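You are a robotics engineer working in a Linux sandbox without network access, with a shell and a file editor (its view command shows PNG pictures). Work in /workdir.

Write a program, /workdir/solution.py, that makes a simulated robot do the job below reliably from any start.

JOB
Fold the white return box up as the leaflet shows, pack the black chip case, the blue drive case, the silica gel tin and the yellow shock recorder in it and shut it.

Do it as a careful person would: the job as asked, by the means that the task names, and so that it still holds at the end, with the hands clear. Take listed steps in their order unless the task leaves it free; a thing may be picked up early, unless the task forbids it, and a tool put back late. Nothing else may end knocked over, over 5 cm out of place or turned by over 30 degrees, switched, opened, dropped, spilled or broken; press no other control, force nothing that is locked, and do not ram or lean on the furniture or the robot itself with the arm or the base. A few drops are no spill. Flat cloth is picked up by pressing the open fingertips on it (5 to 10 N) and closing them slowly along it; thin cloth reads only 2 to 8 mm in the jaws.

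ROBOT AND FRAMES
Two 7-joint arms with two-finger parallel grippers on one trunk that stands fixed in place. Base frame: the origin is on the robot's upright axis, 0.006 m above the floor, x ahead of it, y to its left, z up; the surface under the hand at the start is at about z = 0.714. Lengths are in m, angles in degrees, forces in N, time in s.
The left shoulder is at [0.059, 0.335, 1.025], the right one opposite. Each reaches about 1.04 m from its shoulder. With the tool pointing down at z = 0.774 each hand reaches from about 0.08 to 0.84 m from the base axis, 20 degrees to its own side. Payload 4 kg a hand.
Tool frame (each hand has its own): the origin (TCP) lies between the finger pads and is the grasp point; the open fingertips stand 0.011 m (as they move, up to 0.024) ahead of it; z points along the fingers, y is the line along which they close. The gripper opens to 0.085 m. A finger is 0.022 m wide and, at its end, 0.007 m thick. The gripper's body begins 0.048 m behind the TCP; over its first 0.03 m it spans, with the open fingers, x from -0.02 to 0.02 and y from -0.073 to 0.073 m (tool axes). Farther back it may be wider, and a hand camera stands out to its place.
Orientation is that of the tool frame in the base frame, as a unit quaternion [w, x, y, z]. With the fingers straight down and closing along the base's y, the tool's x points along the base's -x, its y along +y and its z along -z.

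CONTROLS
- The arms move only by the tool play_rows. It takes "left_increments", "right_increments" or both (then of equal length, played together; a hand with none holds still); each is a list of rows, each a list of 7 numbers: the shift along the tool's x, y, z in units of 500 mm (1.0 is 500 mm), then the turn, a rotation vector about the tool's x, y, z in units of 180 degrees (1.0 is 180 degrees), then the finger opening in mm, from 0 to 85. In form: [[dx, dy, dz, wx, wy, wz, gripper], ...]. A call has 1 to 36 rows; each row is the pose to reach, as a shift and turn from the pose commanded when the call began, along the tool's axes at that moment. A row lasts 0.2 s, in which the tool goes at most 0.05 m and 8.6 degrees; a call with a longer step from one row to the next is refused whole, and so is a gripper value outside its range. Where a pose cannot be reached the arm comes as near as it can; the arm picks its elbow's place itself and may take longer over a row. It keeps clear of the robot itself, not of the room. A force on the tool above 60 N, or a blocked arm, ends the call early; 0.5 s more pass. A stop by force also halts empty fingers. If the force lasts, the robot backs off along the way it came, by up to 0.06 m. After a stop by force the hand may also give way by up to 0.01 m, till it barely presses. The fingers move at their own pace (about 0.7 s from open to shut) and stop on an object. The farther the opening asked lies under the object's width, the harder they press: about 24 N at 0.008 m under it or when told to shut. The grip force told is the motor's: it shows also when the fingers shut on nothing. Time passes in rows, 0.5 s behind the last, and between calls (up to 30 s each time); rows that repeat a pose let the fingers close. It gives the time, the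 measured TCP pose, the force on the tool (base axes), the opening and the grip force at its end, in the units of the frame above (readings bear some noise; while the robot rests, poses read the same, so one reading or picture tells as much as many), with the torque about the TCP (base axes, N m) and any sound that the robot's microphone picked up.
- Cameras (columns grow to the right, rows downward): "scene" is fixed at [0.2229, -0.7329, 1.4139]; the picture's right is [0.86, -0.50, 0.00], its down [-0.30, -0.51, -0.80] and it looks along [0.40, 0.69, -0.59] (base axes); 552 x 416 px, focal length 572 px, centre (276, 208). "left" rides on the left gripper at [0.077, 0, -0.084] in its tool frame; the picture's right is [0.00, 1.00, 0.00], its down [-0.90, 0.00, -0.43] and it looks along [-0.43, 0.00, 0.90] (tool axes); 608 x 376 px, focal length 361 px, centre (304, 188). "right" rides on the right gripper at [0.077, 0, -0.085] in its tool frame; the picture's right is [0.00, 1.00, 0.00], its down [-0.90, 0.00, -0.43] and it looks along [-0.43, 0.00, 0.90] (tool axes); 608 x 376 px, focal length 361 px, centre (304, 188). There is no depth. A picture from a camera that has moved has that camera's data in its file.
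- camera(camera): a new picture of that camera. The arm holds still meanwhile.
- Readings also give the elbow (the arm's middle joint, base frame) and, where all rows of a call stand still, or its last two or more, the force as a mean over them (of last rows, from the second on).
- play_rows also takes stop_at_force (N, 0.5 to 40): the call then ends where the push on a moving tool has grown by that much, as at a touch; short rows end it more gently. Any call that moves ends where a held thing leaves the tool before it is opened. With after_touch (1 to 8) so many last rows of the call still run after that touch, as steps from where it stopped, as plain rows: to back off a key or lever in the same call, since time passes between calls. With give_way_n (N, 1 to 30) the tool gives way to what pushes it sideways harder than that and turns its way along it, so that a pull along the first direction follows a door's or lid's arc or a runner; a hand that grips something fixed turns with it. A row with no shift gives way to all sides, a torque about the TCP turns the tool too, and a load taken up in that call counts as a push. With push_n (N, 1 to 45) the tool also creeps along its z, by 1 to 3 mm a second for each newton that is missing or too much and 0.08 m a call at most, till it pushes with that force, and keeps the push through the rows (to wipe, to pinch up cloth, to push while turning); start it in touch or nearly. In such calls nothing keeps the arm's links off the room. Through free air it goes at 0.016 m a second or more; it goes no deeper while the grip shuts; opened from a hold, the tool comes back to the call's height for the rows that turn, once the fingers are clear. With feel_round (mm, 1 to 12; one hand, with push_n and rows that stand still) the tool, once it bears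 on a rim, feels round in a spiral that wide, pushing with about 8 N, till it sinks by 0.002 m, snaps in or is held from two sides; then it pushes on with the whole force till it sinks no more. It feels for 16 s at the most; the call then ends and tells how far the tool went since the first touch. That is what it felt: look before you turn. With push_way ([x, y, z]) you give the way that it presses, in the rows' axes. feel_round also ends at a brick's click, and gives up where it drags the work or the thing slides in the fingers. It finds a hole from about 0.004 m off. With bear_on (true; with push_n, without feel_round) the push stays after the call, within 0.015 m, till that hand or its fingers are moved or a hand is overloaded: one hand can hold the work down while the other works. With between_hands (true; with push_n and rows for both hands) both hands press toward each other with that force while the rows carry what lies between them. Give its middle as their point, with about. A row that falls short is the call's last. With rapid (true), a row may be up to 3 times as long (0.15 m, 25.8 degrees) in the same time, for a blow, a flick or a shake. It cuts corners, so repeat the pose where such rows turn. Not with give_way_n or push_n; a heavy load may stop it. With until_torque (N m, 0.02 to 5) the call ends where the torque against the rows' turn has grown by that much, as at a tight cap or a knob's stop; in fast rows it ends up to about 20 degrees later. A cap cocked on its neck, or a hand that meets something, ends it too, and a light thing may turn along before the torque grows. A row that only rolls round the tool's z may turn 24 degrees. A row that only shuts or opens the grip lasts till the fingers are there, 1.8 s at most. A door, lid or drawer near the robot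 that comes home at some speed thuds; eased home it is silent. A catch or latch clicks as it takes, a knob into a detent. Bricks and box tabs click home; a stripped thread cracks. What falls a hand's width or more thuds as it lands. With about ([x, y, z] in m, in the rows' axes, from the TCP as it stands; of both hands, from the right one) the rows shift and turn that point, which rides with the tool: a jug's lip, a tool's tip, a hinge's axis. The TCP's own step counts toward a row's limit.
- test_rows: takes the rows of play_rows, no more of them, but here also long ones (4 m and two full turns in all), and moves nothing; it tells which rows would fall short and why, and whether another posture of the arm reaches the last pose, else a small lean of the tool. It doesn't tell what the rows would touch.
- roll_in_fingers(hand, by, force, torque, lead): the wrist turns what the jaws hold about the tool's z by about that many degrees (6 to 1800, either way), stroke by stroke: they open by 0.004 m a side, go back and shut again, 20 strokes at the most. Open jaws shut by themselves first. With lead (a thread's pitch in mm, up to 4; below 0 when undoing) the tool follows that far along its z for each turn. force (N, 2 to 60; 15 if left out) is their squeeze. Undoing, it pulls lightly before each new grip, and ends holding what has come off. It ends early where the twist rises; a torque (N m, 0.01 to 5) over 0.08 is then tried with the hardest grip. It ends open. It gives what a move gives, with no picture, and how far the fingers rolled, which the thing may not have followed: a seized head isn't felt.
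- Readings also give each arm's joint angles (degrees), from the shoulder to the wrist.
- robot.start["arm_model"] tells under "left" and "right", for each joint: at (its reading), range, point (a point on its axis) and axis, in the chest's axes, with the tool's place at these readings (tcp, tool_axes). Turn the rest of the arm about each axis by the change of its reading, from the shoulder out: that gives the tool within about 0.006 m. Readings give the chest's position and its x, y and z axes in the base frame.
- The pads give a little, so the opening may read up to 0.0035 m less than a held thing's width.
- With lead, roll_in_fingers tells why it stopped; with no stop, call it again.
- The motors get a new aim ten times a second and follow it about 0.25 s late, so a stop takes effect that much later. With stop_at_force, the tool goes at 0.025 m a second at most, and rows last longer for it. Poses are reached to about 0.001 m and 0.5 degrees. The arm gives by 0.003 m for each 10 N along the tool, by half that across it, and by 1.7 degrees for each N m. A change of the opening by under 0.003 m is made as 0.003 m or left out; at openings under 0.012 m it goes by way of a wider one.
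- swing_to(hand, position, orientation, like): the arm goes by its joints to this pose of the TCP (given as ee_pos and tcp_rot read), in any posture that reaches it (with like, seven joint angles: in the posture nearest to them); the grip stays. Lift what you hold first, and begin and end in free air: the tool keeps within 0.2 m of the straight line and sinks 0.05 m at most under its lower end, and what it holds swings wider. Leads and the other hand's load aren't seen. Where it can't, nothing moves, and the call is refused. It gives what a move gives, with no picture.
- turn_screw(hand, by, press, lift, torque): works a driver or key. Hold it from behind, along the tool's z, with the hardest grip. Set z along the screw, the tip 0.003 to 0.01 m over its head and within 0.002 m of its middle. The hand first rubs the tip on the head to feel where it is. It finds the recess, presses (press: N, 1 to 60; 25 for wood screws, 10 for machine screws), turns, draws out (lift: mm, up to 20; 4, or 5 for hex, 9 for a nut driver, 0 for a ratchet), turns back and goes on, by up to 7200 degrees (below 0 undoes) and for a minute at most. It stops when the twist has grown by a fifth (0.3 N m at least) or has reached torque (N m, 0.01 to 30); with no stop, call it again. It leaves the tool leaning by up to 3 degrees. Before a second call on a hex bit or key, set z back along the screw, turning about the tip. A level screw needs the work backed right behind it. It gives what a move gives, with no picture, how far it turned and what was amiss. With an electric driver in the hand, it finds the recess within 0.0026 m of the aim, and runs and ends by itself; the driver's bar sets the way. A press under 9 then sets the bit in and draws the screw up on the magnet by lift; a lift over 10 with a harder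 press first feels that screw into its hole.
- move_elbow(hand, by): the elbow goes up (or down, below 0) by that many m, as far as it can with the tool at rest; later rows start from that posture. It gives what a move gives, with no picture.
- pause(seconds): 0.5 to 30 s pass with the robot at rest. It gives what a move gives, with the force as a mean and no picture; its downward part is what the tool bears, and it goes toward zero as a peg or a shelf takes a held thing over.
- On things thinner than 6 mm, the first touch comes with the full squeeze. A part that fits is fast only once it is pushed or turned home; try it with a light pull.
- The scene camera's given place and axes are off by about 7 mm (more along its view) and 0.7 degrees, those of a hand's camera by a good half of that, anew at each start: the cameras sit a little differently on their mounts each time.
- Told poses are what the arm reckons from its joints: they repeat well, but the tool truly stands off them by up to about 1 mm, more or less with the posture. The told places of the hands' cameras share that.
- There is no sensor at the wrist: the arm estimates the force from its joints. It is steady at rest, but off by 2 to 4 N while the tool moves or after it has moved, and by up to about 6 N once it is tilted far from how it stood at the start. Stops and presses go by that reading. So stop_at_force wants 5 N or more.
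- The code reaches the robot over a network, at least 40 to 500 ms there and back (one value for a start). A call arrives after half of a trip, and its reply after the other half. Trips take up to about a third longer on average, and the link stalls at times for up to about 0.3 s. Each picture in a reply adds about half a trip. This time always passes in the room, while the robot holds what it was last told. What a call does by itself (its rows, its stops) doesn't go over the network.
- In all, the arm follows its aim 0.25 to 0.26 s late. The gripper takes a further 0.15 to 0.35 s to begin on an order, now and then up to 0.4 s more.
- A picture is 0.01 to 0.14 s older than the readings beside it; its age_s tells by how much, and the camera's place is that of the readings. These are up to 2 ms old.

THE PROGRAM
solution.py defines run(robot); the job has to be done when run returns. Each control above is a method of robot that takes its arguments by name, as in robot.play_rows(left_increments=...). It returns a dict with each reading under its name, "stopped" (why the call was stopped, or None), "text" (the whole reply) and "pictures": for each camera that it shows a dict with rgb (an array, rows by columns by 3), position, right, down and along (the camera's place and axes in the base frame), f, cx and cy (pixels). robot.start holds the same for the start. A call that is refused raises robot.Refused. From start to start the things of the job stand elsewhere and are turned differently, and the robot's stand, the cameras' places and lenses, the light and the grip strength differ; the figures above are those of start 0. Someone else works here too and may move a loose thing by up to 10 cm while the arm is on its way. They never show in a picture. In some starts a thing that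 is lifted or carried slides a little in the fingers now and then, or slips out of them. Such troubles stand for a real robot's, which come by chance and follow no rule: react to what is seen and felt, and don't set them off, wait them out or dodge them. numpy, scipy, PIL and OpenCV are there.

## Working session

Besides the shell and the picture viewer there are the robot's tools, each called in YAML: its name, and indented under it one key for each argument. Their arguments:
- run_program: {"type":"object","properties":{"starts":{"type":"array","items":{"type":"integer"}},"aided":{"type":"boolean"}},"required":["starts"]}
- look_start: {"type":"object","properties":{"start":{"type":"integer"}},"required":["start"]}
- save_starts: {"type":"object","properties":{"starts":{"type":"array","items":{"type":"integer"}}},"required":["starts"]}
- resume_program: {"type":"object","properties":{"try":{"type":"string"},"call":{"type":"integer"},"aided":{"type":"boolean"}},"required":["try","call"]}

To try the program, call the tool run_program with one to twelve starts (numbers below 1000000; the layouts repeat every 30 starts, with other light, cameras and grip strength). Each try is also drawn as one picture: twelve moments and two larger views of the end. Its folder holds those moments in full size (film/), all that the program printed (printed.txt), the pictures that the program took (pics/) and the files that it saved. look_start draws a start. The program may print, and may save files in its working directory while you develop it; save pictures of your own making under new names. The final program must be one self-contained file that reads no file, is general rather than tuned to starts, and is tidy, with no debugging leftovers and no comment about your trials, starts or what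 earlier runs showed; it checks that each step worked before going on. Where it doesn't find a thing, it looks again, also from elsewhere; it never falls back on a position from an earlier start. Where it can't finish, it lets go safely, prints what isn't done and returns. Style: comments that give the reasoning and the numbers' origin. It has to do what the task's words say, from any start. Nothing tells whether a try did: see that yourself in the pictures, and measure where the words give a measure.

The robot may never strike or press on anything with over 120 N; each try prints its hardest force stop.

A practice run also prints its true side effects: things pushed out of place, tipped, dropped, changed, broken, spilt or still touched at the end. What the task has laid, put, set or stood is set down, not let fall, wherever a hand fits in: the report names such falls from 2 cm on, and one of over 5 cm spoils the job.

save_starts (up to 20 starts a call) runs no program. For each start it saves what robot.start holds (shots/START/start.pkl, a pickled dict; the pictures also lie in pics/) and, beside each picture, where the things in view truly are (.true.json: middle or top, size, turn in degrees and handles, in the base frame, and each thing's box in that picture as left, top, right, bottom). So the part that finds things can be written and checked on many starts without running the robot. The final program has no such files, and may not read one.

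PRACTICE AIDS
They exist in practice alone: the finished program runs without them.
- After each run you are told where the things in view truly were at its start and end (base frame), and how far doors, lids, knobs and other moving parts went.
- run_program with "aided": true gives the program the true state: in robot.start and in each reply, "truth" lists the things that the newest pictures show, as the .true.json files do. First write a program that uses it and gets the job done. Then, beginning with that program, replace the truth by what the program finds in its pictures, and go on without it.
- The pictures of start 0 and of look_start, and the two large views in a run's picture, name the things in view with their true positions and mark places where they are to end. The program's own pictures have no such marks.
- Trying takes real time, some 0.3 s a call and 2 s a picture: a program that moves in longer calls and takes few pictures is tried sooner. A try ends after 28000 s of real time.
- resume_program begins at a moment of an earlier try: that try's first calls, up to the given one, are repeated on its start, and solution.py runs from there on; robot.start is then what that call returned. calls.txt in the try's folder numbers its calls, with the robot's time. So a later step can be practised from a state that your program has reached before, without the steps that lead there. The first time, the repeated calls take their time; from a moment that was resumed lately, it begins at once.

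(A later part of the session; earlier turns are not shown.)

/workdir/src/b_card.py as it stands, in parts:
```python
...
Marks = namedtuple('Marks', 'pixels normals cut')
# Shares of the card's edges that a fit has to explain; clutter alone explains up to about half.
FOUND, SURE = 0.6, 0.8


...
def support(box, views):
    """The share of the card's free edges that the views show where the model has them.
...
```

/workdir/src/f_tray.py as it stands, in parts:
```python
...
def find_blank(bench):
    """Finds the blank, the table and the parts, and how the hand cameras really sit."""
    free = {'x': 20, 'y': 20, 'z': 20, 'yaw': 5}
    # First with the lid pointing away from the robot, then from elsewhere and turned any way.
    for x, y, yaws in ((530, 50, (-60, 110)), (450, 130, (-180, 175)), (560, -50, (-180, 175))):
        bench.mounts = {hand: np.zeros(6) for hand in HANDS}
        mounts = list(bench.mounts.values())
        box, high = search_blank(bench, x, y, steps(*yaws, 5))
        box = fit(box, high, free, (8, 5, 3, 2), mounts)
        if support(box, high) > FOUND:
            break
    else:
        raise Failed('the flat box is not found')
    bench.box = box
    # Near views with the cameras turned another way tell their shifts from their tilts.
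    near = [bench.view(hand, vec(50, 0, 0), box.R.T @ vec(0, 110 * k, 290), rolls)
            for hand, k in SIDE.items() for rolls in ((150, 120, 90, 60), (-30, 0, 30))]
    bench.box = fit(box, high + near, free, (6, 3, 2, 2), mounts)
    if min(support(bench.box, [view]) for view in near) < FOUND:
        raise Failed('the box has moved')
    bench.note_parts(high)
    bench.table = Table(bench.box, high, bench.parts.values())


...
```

```bash
cd /workdir && cat src/h_lid.py; cat dev/build.sh
```

```text
# -------------------------------------------------------------------- the lid

UPRIGHT = vec(72, 18)   # back wall and lid while the wings are bent
LEANING = vec(48, 12)   # and while the flap is bent
SPRUNG_BACK = {'back wall': 42, 'lid': 10}
TUCKED, FLUSH = 76, 87  # the lid's angles from which on the flap is inside, and the lid level
LID_AT_REST = {'back wall': (0, 80), 'lid': (0, 20)}
# How the right hand holds the front wall: the side that its camera is on, and its lean.
FOR_SLIDING = [(Y, 20), (-Y, 20), (Y, 0), (-Y, 0)]
CLEAR_OF_LID = [(-Y, 38), (-Y, 28)]


def on_lid(wall, lid, distance, y=0, inward=0):
    """A point on the lid, or that far off it, with the back wall and the lid at these angles."""
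    return (vec(HALF_X, y, CARD / 2) + BACK_WALL * arc(X, wall) + distance * arc(X, wall + lid)
            + inward * arc(X, wall + lid + 90))


def lid_angles(box):
    return vec(box['back wall'], box['lid'])


def pinch(bench, hand, thickness):
    """Shuts the jaws on card of that thickness."""
    bench.arms.grip(hand, 0)
    if not -2.2 < bench.arms.at[hand].grip - thickness < 5:
        raise Failed(f'the {hand} jaws have missed the card')


def let_off(bench, hand):
    bench.arms.grip(hand, 26)
    bench.arms.move({hand: [backed(bench.arms.aim[hand], 60)]}, 25)


def front_grip(box, camera, lean):
    return opened(box.pose(vec(-EAR_X, -68, 36), tool(camera, -lean * Y)), 36)


def grip_front(bench, stances):
    """The right jaws take the front wall, in the first of the stances that they can."""
    grips = [front_grip(bench.box, *stance) for stance in stances]
    _, grip = bench.approach('right', [[[backed(grip, 70)], [grip]] for grip in grips])
    bench.arms.move({'right': grip}, 18)
    pinch(bench, 'right', 10)


def take_tray(bench, stances):
    """Unless the right jaws have the front wall already, looks where it is and takes it."""
    if not bench.arms.holds('right'):
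        bench.park('left')
        bench.look('right', vec(0, -20, 0), vec(-30, -20, 300), LID_AT_REST)
        grip_front(bench, stances)


def slide_tray(bench, wrists):
    """Slides the tray by its front wall to where the wrists can get to these points of the box frame."""
    box, grip = bench.box, bench.arms.aim['right']
    tip, R = box.to_box(tip_of(grip)), box.R.T @ grip.R
    wrists = {**wrists, 'right': wrists.get('right', []) + [box.to_box(wrist_of(grip))]}
    places = box.place + grid(steps(-180, 180, 15), steps(-180, 180, 15), steps(-66, 42, 6))
    # Outside 5 to 25 degrees the hands' last joints come near their ends.
    costs = bench.cost_of_places(places, wrists, 20) + excess(abs(places[:, 2] - 15) - 10) / 2
    for place in places[np.argsort(costs)[:200:10]]:
        way = [box.but(dict(zip(('x', 'y', 'yaw'), box.place + t * (place - box.place))))
               for t in np.linspace(0, 1, 16)]
        path = [between.pose(tip, R) for between in way]
        if bench.arms.can('right', path):
            bench.arms.move({'right': path}, 10)
            bench.box = way[-1]
            break
    if not bench.arms.holds('right'):
        raise Failed('the tray has slipped out of the jaws')


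def look_at_lid(bench, *also):
    bench.look('left', vec(90, 30, 40), vec(-90, 110, 330), LID_AT_REST, *({name: (0, 110)} for name in also))


def raise_lid(bench):
    """Tips the tray so that a finger gets under the lid, and holds the back wall upright for 10 s."""
    def tipped(angle, press=0):
        edge, R = box.to_base((-88, 0, 0)), turn(box.R @ Y, -angle)
        return Pose(edge + R @ (grip.tcp - edge) - press * Z, R @ grip.R, 0)

    def plans():
        # The finger bears on the left wing, so near its crease that this doesn't bend.
        lift = [on_lid(a, 0, np.interp(a, [20, 90], [88, 110]), np.interp(a, [20, 70], [122, 112]),
                       np.interp(a, [20, 90], [-25, -8.5])) for a in steps(24, 90, 6)]
        lift += [on_lid(90, a, 110, 112, -8.5) for a in steps(7, 28, 7)]
        ease = [on_lid(a, (a - 50) * 0.7, 110, np.interp(a, [62, 86], [135, 114]), -12) for a in steps(86, 62, 4)]
        for lean in (0, -12, -24):
            yield [[box.pose(point, tool(-Y, 30 * Y + lean * X)) for point in path] for path in (
                [(225, 168, 12)], [(225, 130, 12)], [(225, 122, 25)], lift, ease + [ease[-1] + vec(10, 70, 0)])]

    arms = bench.arms
    bench.parts.clear()
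    take_tray(bench, FOR_SLIDING)
    slide_tray(bench, {'left': [(225, 297, 301), (45, 280, 450)]})
    look_at_lid(bench)
    box, grip = bench.box, arms.aim['right']
    if box['back wall'] > 30:
        return
    _, under, take, lift, ease = bench.approach('left', plans())
    arms.move({'right': [tipped(a) for a in steps(2, 10, 2)]})
    arms.move({'left': under}, 15)
    arms.move({'left': take, 'right': [tipped(0, 7)]}, 3)
    arms.move({'left': lift})
    arms.wait(10)
    arms.move({'left': ease})
    arms.move({'right': [grip]}, 4)
    box.update(SPRUNG_BACK)
    look_at_lid(bench)
    bench.expect('back wall', 30, 70)


def wing_grip(box, hand, angle, grip=0, lid=UPRIGHT, distance=127, beyond=32):
    """The hand over a wing at that angle, leaning out along it so as to clear the flap."""
    side = SIDE[hand] * Y
    R = turn(Y, (90 - sum(lid)) * sin(angle)) @ turn(Z, SIDE[hand] * angle)
    return opened(box.pose(on_lid(*lid, distance) + WING_Y * side + beyond * R @ side,
                           R @ tool(-side, 25 * side)), grip)


def flap_grip(box, angle, grip=0, lid=UPRIGHT):
    """The hand over the flap at that angle, its fingertips 10 mm from the crease."""
    along = sum(lid) + angle
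    return opened(box.pose(on_lid(*lid, LID, 35) + 10 * arc(X, along), tool(-Y, (90 - along) * X)), grip)


def over_wing(box, hand):
    return wing_grip(box, hand, box[hand + ' wing'], 50, distance=170, beyond=70)


def over_flap(box):
    return backed(flap_grip(box, box['flap'], 60), 65)


def wrists_at_lid(box):
    """The outermost places of the wrists, in the box frame, from bending the wings to shutting the lid."""
    poses = {hand: [wing_grip(box, hand, a) for a in steps(0, 156, 26)] for hand in HANDS}
    poses['left'] += [wing_grip(box, 'left', 0, lid=lid_angles(box)), over_flap(box),
                      flap_grip(box, 109, lid=LEANING), backing(box, 92)]
    poses['right'] += [over_wing(box, 'right'), front_grip(box, *CLEAR_OF_LID[0]), tucking(box, on_flap(68, 63), 30)]
    return {hand: [box.to_box(wrist_of(pose)) for pose in poses[hand]] for hand in HANDS}


def stand_lid(bench):
    """The left jaws take the left wing and stand the lid upright by it.

    A flat wing leans too far back to be pinched, so the rear pad pushes it upright first.
    """
    arms, box = bench.arms, bench.box
    wing, rest, shares = box['left wing'], lid_angles(box), np.linspace(0, 1, 10)
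    flat = wing < 40
    grip, distance = (70, 108) if flat else (50, 127)
    start = [wing_grip(box, 'left', wing, grip, rest, distance, beyond) for beyond in (90, 32)]
    stand = [wing_grip(box, 'left', wing, 0, rest + t * (UPRIGHT - rest), distance) for t in shares]
    upright = wing_grip(box, 'left', wing)
    bench.approach('left', [[start, stand, [wing_grip(box, 'left', a) for a in steps(wing, 156, 7)]]])
    arms.move({'left': start}, 20)
    if flat:
        arms.move({'left': [opened(shifted(pose, -7 * box.R @ X), 70 - 56 * t)
                            for pose, t in zip(stand + [upright], [*shares, 1])]})
        arms.move({'left': [upright]}, 3)
    else:
        pinch(bench, 'left', CARD)
        arms.move({'left': stand})
    pinch(bench, 'left', CARD)
    box['back wall'], box['lid'] = UPRIGHT


def bend_wings_and_flap(bench):
    """Stands the lid upright, and bends each wing and then the flap in the jaws."""
    def roll(hand, first, last):
        return [wing_grip(box, hand, a) for a in np.linspace(first, last, 13)]

    def leave_wing(hand):
        """Creases have some 8 degrees of friction: let go from the bent side, a wing stays square."""
        arms.grip(hand, 24)
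        arms.move({hand: [wing_grip(box, hand, 100, 24, distance=160, beyond=75)]})
        box[hand + ' wing'] = 91

    arms, again = bench.arms, not bench.arms.holds('right')
    if again:
        bench.box.update(SPRUNG_BACK)
    take_tray(bench, FOR_SLIDING)
    slide_tray(bench, wrists_at_lid(bench.box))
    look_at_lid(bench, *('left wing', 'right wing', 'flap') * again)
    stand_lid(bench)
    let_off(bench, 'right')
    box = bench.box
    _, straddle, _ = bench.approach('right', [[
        [over_wing(box, 'right')], [wing_grip(box, 'right', box['right wing'], 50)],
        roll('right', box['right wing'], 156)]])
    arms.move({'right': straddle}, 20)
    pinch(bench, 'right', CARD)
    # Past 70 degrees the hands would meet, so they go on in turn.
    arms.move({hand: roll(hand, box[hand + ' wing'], 70) for hand in HANDS})
    for hand, back in (('right', 70), ('left', 100)):
        arms.move({hand: roll(hand, 70, 156)})
        arms.wait(15)
        arms.move({hand: roll(hand, 156, back)})
    leave_wing('left')

    flap = box['flap']
    _, straddle = bench.approach('left', [[[over_flap(box)], [flap_grip(box, flap, 60)]]])
    arms.move({'left': straddle}, 20)
    pinch(bench, 'left', CARD)
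    arms.move({'right': roll('right', 70, 100)})
    leave_wing('right')
    bench.look('right', vec(-20, -20, 30), vec(-80, -70, 300))
    grip_front(bench, CLEAR_OF_LID)
    # With the lid leaning back, the hand can bend the flap that far and still point downward.
    box = bench.box
    arms.move({'left': [flap_grip(box, flap + t * (60 - flap), lid=UPRIGHT + t * (LEANING - UPRIGHT))
                        for t in np.linspace(0.1, 1, 12)]
               + [flap_grip(box, a, lid=LEANING) for a in steps(67, 109, 7)]})
    arms.wait(10)
    arms.move({'left': [flap_grip(box, a, lid=LEANING) for a in steps(102, 63, 7)]})
    let_off(bench, 'left')
    box.update({'back wall': 46, 'lid': 11, 'flap': 63})
    look_at_lid(bench, 'flap')
    bench.expect('flap', 50, 100)


def lower_lid(bench):
    """The left finger swings the lid forward, till the flap hangs just over the front wall."""
    def behind(wall, lid, gap=0, y=78):
        return bench.box.pose(on_lid(wall, lid, 60, y, -8.5 - gap), tool(-Y, 45 * Y))

    arms, rest = bench.arms, lid_angles(bench.box)
    arms.move({'right': [shifted(arms.aim['right'], -6 * Z)]}, 3)
    _, push = bench.approach('left', [[
        [behind(*rest, 22, 150)],
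        [behind(*(rest + t * ((90, 25) - rest)), excess(22 - 44 * t)) for t in np.linspace(0, 1, 10)]
        + [behind(90, a) for a in steps(30, 45, 5)]]])
    arms.move({'left': push})
    let_off(bench, 'right')
    arms.move({'left': [behind(90, a) for a in steps(45, 66, 5)]})
    bench.box.update({'back wall': 90, 'lid': 62})
    bench.look('right', vec(-30, -20, 50), vec(-110, -130, 250), {'lid': (40, 85)})
    arms.move({'left': [behind(90, 70)]}, 4)


def look_at_top(bench):
    """How far the lid is shut.  It isn't, whatever the fit says, while it leaves parts in view."""
    bench.park('left')
    bench.look('right', vec(20, 0, 50), vec(-50, -90, 310), {'back wall': (28, 88), 'lid': (0, 96)})
    if bench.box['lid'] > TUCKED and len(bench.note_parts([bench.picture('right')])) > 1:
        raise Failed('the lid is not made out')
    return bench.box['lid']


def press_lid(bench):
    """Presses a lid whose flap is tucked in down to 4 mm under the walls' tops."""
    above, down = bench.approach('right', [[[bench.box.pose(vec(-50, 0, z), tool(camera)) for z in (110, 50)]]
                                           for camera in (-Y, Y)])[0]
    bench.arms.move({'right': [down]}, 5)
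    bench.arms.wait(15)
    bench.arms.move({'right': [above]}, 8)


def on_flap(lid, flap):
    """A point on the flap's outer face, 24 mm from its crease, with the back wall upright."""
    return on_lid(90, lid, LID) + 24 * arc(X, 90 + lid + flap) + CARD / 2 * arc(X, lid + flap)


def tucking(box, point, lean):
    """The right hand, half open, with its front fingertip at the point."""
    return box.pose(point, tool(-Y, -lean * X), 50, 25)


def backing(box, x, z=44):
    """The shut left fingers behind the back wall."""
    return box.pose(vec(x + FINGER_THICKNESS, 0, z), tool(-Y, 25 * Y))


def tuck_flap(bench):
    """Tucks the flap in behind the front wall and presses the lid down flush.

    One right fingertip bends the flap in and draws it down, while the left
    hand backs the box.  Then the right hand rocks about that fingertip, so
    that the other one comes down on the lid.
    """
    arms, box = bench.arms, bench.box
    # Lid, flap, and how far each hand aims past its place to make up for the arms' give.
    stages = ((69, 72, 1), (70, 82, 2), (71, 92, 3), (71, 100, 4), (75, 100, 4), (79, 100, 4), (80.5, 98, 4))
    _, touch, tuck = bench.approach('right', [[
        [tucking(box, on_flap(67, 63) + 50 * Z, 30)], [tucking(box, on_flap(68, 63), 30)],
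        [tucking(box, on_flap(lid, flap) + give * X, 30) for lid, flap, give in stages]]])
    back = [backing(box, 92 - give) for *_, give in stages]
    arms.move({'right': touch}, 10)
    arms.move({'left': [shifted(arms.aim['left'], box.R @ vec(5, 0, 25))]}, 8)
    arms.move({'left': [backing(box, 110, 100), backing(box, 110)]})
    arms.move({'left': [backing(box, 92)]}, 5)
    arms.move({'right': tuck[:4], 'left': back[:4]}, 3)
    arms.move({'right': tuck[4:], 'left': back[4:]}, 3)
    rocks = ((22, 4), (16, 2), (10, 0), (5, -2), (0, -4), (-4, -4))
    pivot = vec(on_flap(80.5, 98)[0], 0, 57)
    arms.move({'right': [tucking(box, pivot + give * X, lean) for lean, give in rocks],
               'left': [backing(box, 92 - excess(give)) for _, give in rocks]}, 3)
    arms.wait(5)
    arms.move({'right': [shifted(arms.aim['right'], 25 * Z)], 'left': [backing(box, 110)]}, 5)
    box.update({'back wall': 89, 'lid': 91, 'flap': 88})


def shut_lid(bench):
    if not bench.arms.holds('right') and look_at_top(bench) < TUCKED:
        grip_front(bench, CLEAR_OF_LID)
    if bench.arms.holds('right'):
        lower_lid(bench)
        tuck_flap(bench)
    elif bench.box['lid'] < FLUSH:
        press_lid(bench)
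    if look_at_top(bench) < FLUSH:
        raise Failed('the lid has not stayed shut')


#!/bin/bash
# build.sh STOP MAXFAIL [try step]
cd /workdir
( cat src/*.py; echo "STOP=${1:-99}; MAXFAIL=${2:-99}"; [ -n "$3" ] && cat runs/$3/state$4.txt; cat dev/hooks.py ) > solution.py
python3 -m pyflakes solution.py 2>/dev/null | grep -v RESUME; python3 -c "exec(open('solution.py').read())"
if [ -n "$3" ]; then python3 - <<P
exec(open('runs/$3/state$4.txt').read()); print(RESUME[:3])
L=open('runs/$3/calls.txt').read().split('\n')
print([l for l in L if len(l.split())>2 and abs(float(l.split()[1])-RESUME[1])<3])
P
fi
```

```bash
cd /workdir && python3 - <<'E'
p='src/b_card.py'; s=open(p).read()
old="""# Shares of the card's edges that a fit has to explain; clutter alone explains up to about half.
FOUND, SURE = 0.6, 0.8
"""
new="""# Shares of the card's edges that a fit has to explain.  A wrong place explains a quarter at most,
# but the flat blank turned end for end up to two thirds, being nearly symmetric.
FOUND, RIGHT_WAY_ROUND, SURE = 0.6, 0.7, 0.8
"""
assert old in s; open(p,'w').write(s.replace(old,new))
p='src/f_tray.py'; s=open(p).read()
old="if support(box, high) > FOUND:"
assert old in s; open(p,'w').write(s.replace(old,"if support(box, high) > RIGHT_WAY_ROUND:"))
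E
cat src/*.py > solution.py; python3 -c "exec(open('solution.py').read())"; wc -l solution.py; tail -5 solution.py; cat dev/hooks.py | head -120; cp solution.py tmp/final_v1.py
```

```text
1926 solution.py
    print('The box is folded, packed and shut.')


def run(robot):
    work(Bench(robot), STEPS)

# ======== development hooks
import pickle, base64, zlib, traceback, time, os
np.set_printoptions(precision=1, suppress=True, linewidth=200)
SH={'left side':'LS','right side':'RS','left front ear':'LFE','right front ear':'RFE','left back ear':'LBE','right back ear':'RBE','front wall':'FW','wall top':'WT','inner wall':'IW','back wall':'BW','lid':'LID','left wing':'LW','right wing':'RW','flap':'FL'}
TRUE={}; SEEN={}; NOW={'t':0,'n':0,'pic':0}; B=[None]; THINGS={}
def log(*a):
    with open('log.txt','a') as f: print(*a,file=f)
def v(a,n=0): return '['+' '.join(f'{x:.{n}f}' for x in a)+']'
def eat(r):
    NOW['t']=r.get('t',NOW['t']); fresh=set()
    for t in r.get('truth',[]):
        n=t['name'].replace('white return box','').replace('lid wing','wing').replace('lid flap','flap').strip()
        if n in SH: TRUE[n]=t['now']; fresh.add(n)
        elif n=='': TRUE.update(x=t['centre'][0]*1e3,y=t['centre'][1]*1e3,z=(t['centre'][2]+sum(t['foot_top_z']))/3*1e3-1.5,yaw=wrap(t['yaw']+90),tilt=t['tilt'])
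        else: THINGS[n]=t
    NOW['fresh']=fresh
    if 'left_joint angles' in r: NOW['j']={h:r[h+'_joint angles'] for h in HANDS}
def changes():
    o=''
    for n,x in TRUE.items():
        if n!='z' and abs(x-SEEN.get(n,0))>1.5: o+=f"{SH.get(n,n)}={x:.0f} "; SEEN[n]=x
    return o
class Proxy:
    def __init__(s,r): s.r=r; s.start=r.start; s.Refused=r.Refused; eat(r.start)
    def __getattr__(s,name):
        def call(**kw):
            r=getattr(s.r,name)(**kw); NOW['n']+=1
            if name=='test_rows':
                if 'short' in r['text']: log('    test',r['text'].replace(' hand would fall short','').replace(' at its end (1 is at the shoulder)','')[:100],v(NOW['j'][list(kw)[0][:-11]]))
                return r
            eat(r); o=f"  {NOW['t']:.0f}s "
            if name=='camera':
                NOW['pic']+=1; o+=f"pic{NOW['pic']} {kw['camera']} "
            elif B[0].box:
                b=B[0].box
                for h in HANDS:
                    if h+'_increments' in kw or r.get('stopped'):
                        p=Pose(1000*np.array(r[h+'_ee_pos']),Rotation.from_quat(np.roll(r[h+'_tcp_rot'],-1)).as_matrix(),1000*r[h+'_gripper_width'])
                        o+=f"{h[0]}{v(b.to_box(tip_of(p)))} F{v(r[h+'_wrist_force']@b.R)} g{p.grip:.{int(p.grip<12)}f} L{v(-57.3*np.arcsin((p.R[:,2]@b.R)[:2]))}c{heading(p.R[:,0]@b.R):.0f} "
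                        J=r[h+'_joint angles']; E=1000*r[h+'_elbow'][2]
                        open('joints.txt','a').write(f"{NOW['t']} {NOW.get('k')} {h} {E:.0f} {stretch(h,p):.0f} {v(J)} {v(p.tcp)} {v(p.R[:,2],2)} {v(p.R[:,0],2)}\n")
                        if E<1000 or abs(J[6])>158 or 'out of reach' in r['text']: o+=f"E{E:.0f} J{v(J)} "
            ex=[l[:220] for l in r['text'].split('\n') if name!='camera' and not l.startswith(('t:','left_','right_','chest','left joints','right joints','stops so far'))]
            log(o+changes(),*ex)
            return r
        return call
_locate=Bench.locate
def locate(s,views,*groups):
    before=s.box; t0=time.process_time(); ok=_locate(s,views,*groups); unsure={n:x for g in groups for n,x in g.items()}
    if TRUE:
        log('  LOOK',ok,'sup %.2f'%support(s.box,views),'err',v([s.box[k]-TRUE[k] for k in('x','y','z','yaw')],1),*[f"{SH[n]} {s.box[n]:.0f}/{TRUE[n]:.0f}"+'!'*int(abs(s.box[n]-TRUE[n])>4) for n in NOW['fresh'] if n in unsure or abs(s.box[n]-TRUE[n])>4],'%.1fs'%(time.process_time()-t0))
    else: log('  LOOK',ok,'sup %.2f'%support(s.box,views),v(s.box.place),*[f"{SH[n]} {s.box[n]:.0f}" for n in unsure])
    pickle.dump(dict(views=[x.raw for x in views],before=dict(before),after=dict(s.box),true=dict(TRUE),unsure=unsure,things=THINGS,mounts=s.mounts),open(f"look{NOW['pic']:03d}.pkl",'wb'))
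    return ok
Bench.locate=locate
_vinit=View.__init__
def vinit(s,picture,hand,poses,mount):
    _vinit(s,picture,hand,poses,mount); s.raw=(picture,hand,{h:tuple(p) for h,p in poses.items()})
View.__init__=vinit
_note=Bench.note_parts
def note(s,views,*a):
    seen=_note(s,views,*a)
    log('  PARTS',*[f"{n[:5]} {x.score:.2f}{v(s.box.to_box(x.at)[:2])}"+(f"e{np.linalg.norm(x.at[:2]-1e3*np.array(THINGS[n]['centre'][:2])):.0f}" if n in THINGS else '') for n,x in seen.items()])
    pickle.dump(dict(views=[x.raw for x in views],after=dict(s.box),true=dict(TRUE),things=THINGS,mounts=s.mounts),open(f"parts{NOW['pic']:03d}.pkl",'wb'))
    return seen
Bench.note_parts=note
def plain(o):
    if isinstance(o,(Pose,Sighting)): return ('@',type(o).__name__,[plain(x) for x in o])
    if isinstance(o,Box): return ('@','Box',dict(o))
    if isinstance(o,(Bench,Arms,Table)): return ('#',type(o).__name__,{k:plain(x) for k,x in vars(o).items() if k!='robot'})
    if isinstance(o,dict): return {k:plain(x) for k,x in o.items()}
    if isinstance(o,np.ndarray): return ('A',str(o.dtype),(o.round() if o.size>1000 else o).tolist())
    if isinstance(o,np.generic): return o.item()
    return o
def rich(o):
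    if isinstance(o,dict): return {k:rich(x) for k,x in o.items()}
    if isinstance(o,tuple) and o and isinstance(o[0],str):
        if o[0]=='A': return np.array(o[2],o[1])
        if o[0]=='@': return Box(o[2]) if o[1]=='Box' else globals()[o[1]](*map(rich,o[2]))
        if o[0]=='#':
            x=object.__new__(globals()[o[1]]); vars(x).update(rich(o[2])); return x
    return o
_attempt=attempt
def attempt(bench,step,*d):
    k=[i for i,s in enumerate(STEPS) if tuple(s[1:])==(step,*d)]
    if k:
        k=NOW['k']=k[0]
        if not os.path.exists(f'state{k}.txt'): open(f'state{k}.txt','w').write('RESUME='+repr((k,NOW['t'],NOW['n'],base64.b64encode(zlib.compress(pickle.dumps(plain(bench))))))+'\n')
        if k>=STOP: raise SystemExit
        log(f"== {k} {STEPS[k][0]} t={NOW['t']}")
    def wrapped(*a):
        try: step(*a)
        except (Failed,bench.robot.Refused) as e:
            log('FAILED',step.__name__,*d,e); NOW['fails']=NOW.get('fails',0)+1
            if NOW['fails']>MAXFAIL: raise SystemExit
            raise
    return _attempt(bench,wrapped,*d)
def run(robot):
    robot=Proxy(robot); k=0
    if robot.start.get('t',1)>0:
        k,NOW['t'],NOW['n'],blob=RESUME; b=rich(pickle.loads(zlib.decompress(base64.b64decode(blob)))); b.robot=b.arms.robot=robot
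        if globals().get('FRESH'): b.arms=Arms(robot); b.holder=None
        b.arms.take({**robot.start,'text':''})
        for n,x in vars(Bench(robot)).items(): vars(b).setdefault(n,x)
    else: b=Bench(robot)
    B[0]=b
    try: work(b,STEPS[k:]); log('END',NOW['t'])
    except SystemExit: log('STOP',NOW['t'])
    except Exception: log('CRASH',traceback.format_exc())
    if not os.path.exists(f'state{len(STEPS)}.txt'): open(f'state{len(STEPS)}.txt','w').write('RESUME='+repr((len(STEPS),NOW['t'],NOW['n'],base64.b64encode(zlib.compress(pickle.dumps(plain(b))))))+'\n')
_move=Arms.move
def move(s,paths,*a,**k):
    if os.environ.get('X') or (globals().get('SPLIT')==NOW.get('k') and len(paths)==1 and a and a[0]==12 and len(list(paths.values())[0])>12):
        (h,p),=paths.items()
        for q in p: _move(s,{h:[q]},*a,**k)
    else: _move(s,paths,*a,**k)
Arms.move=move
```

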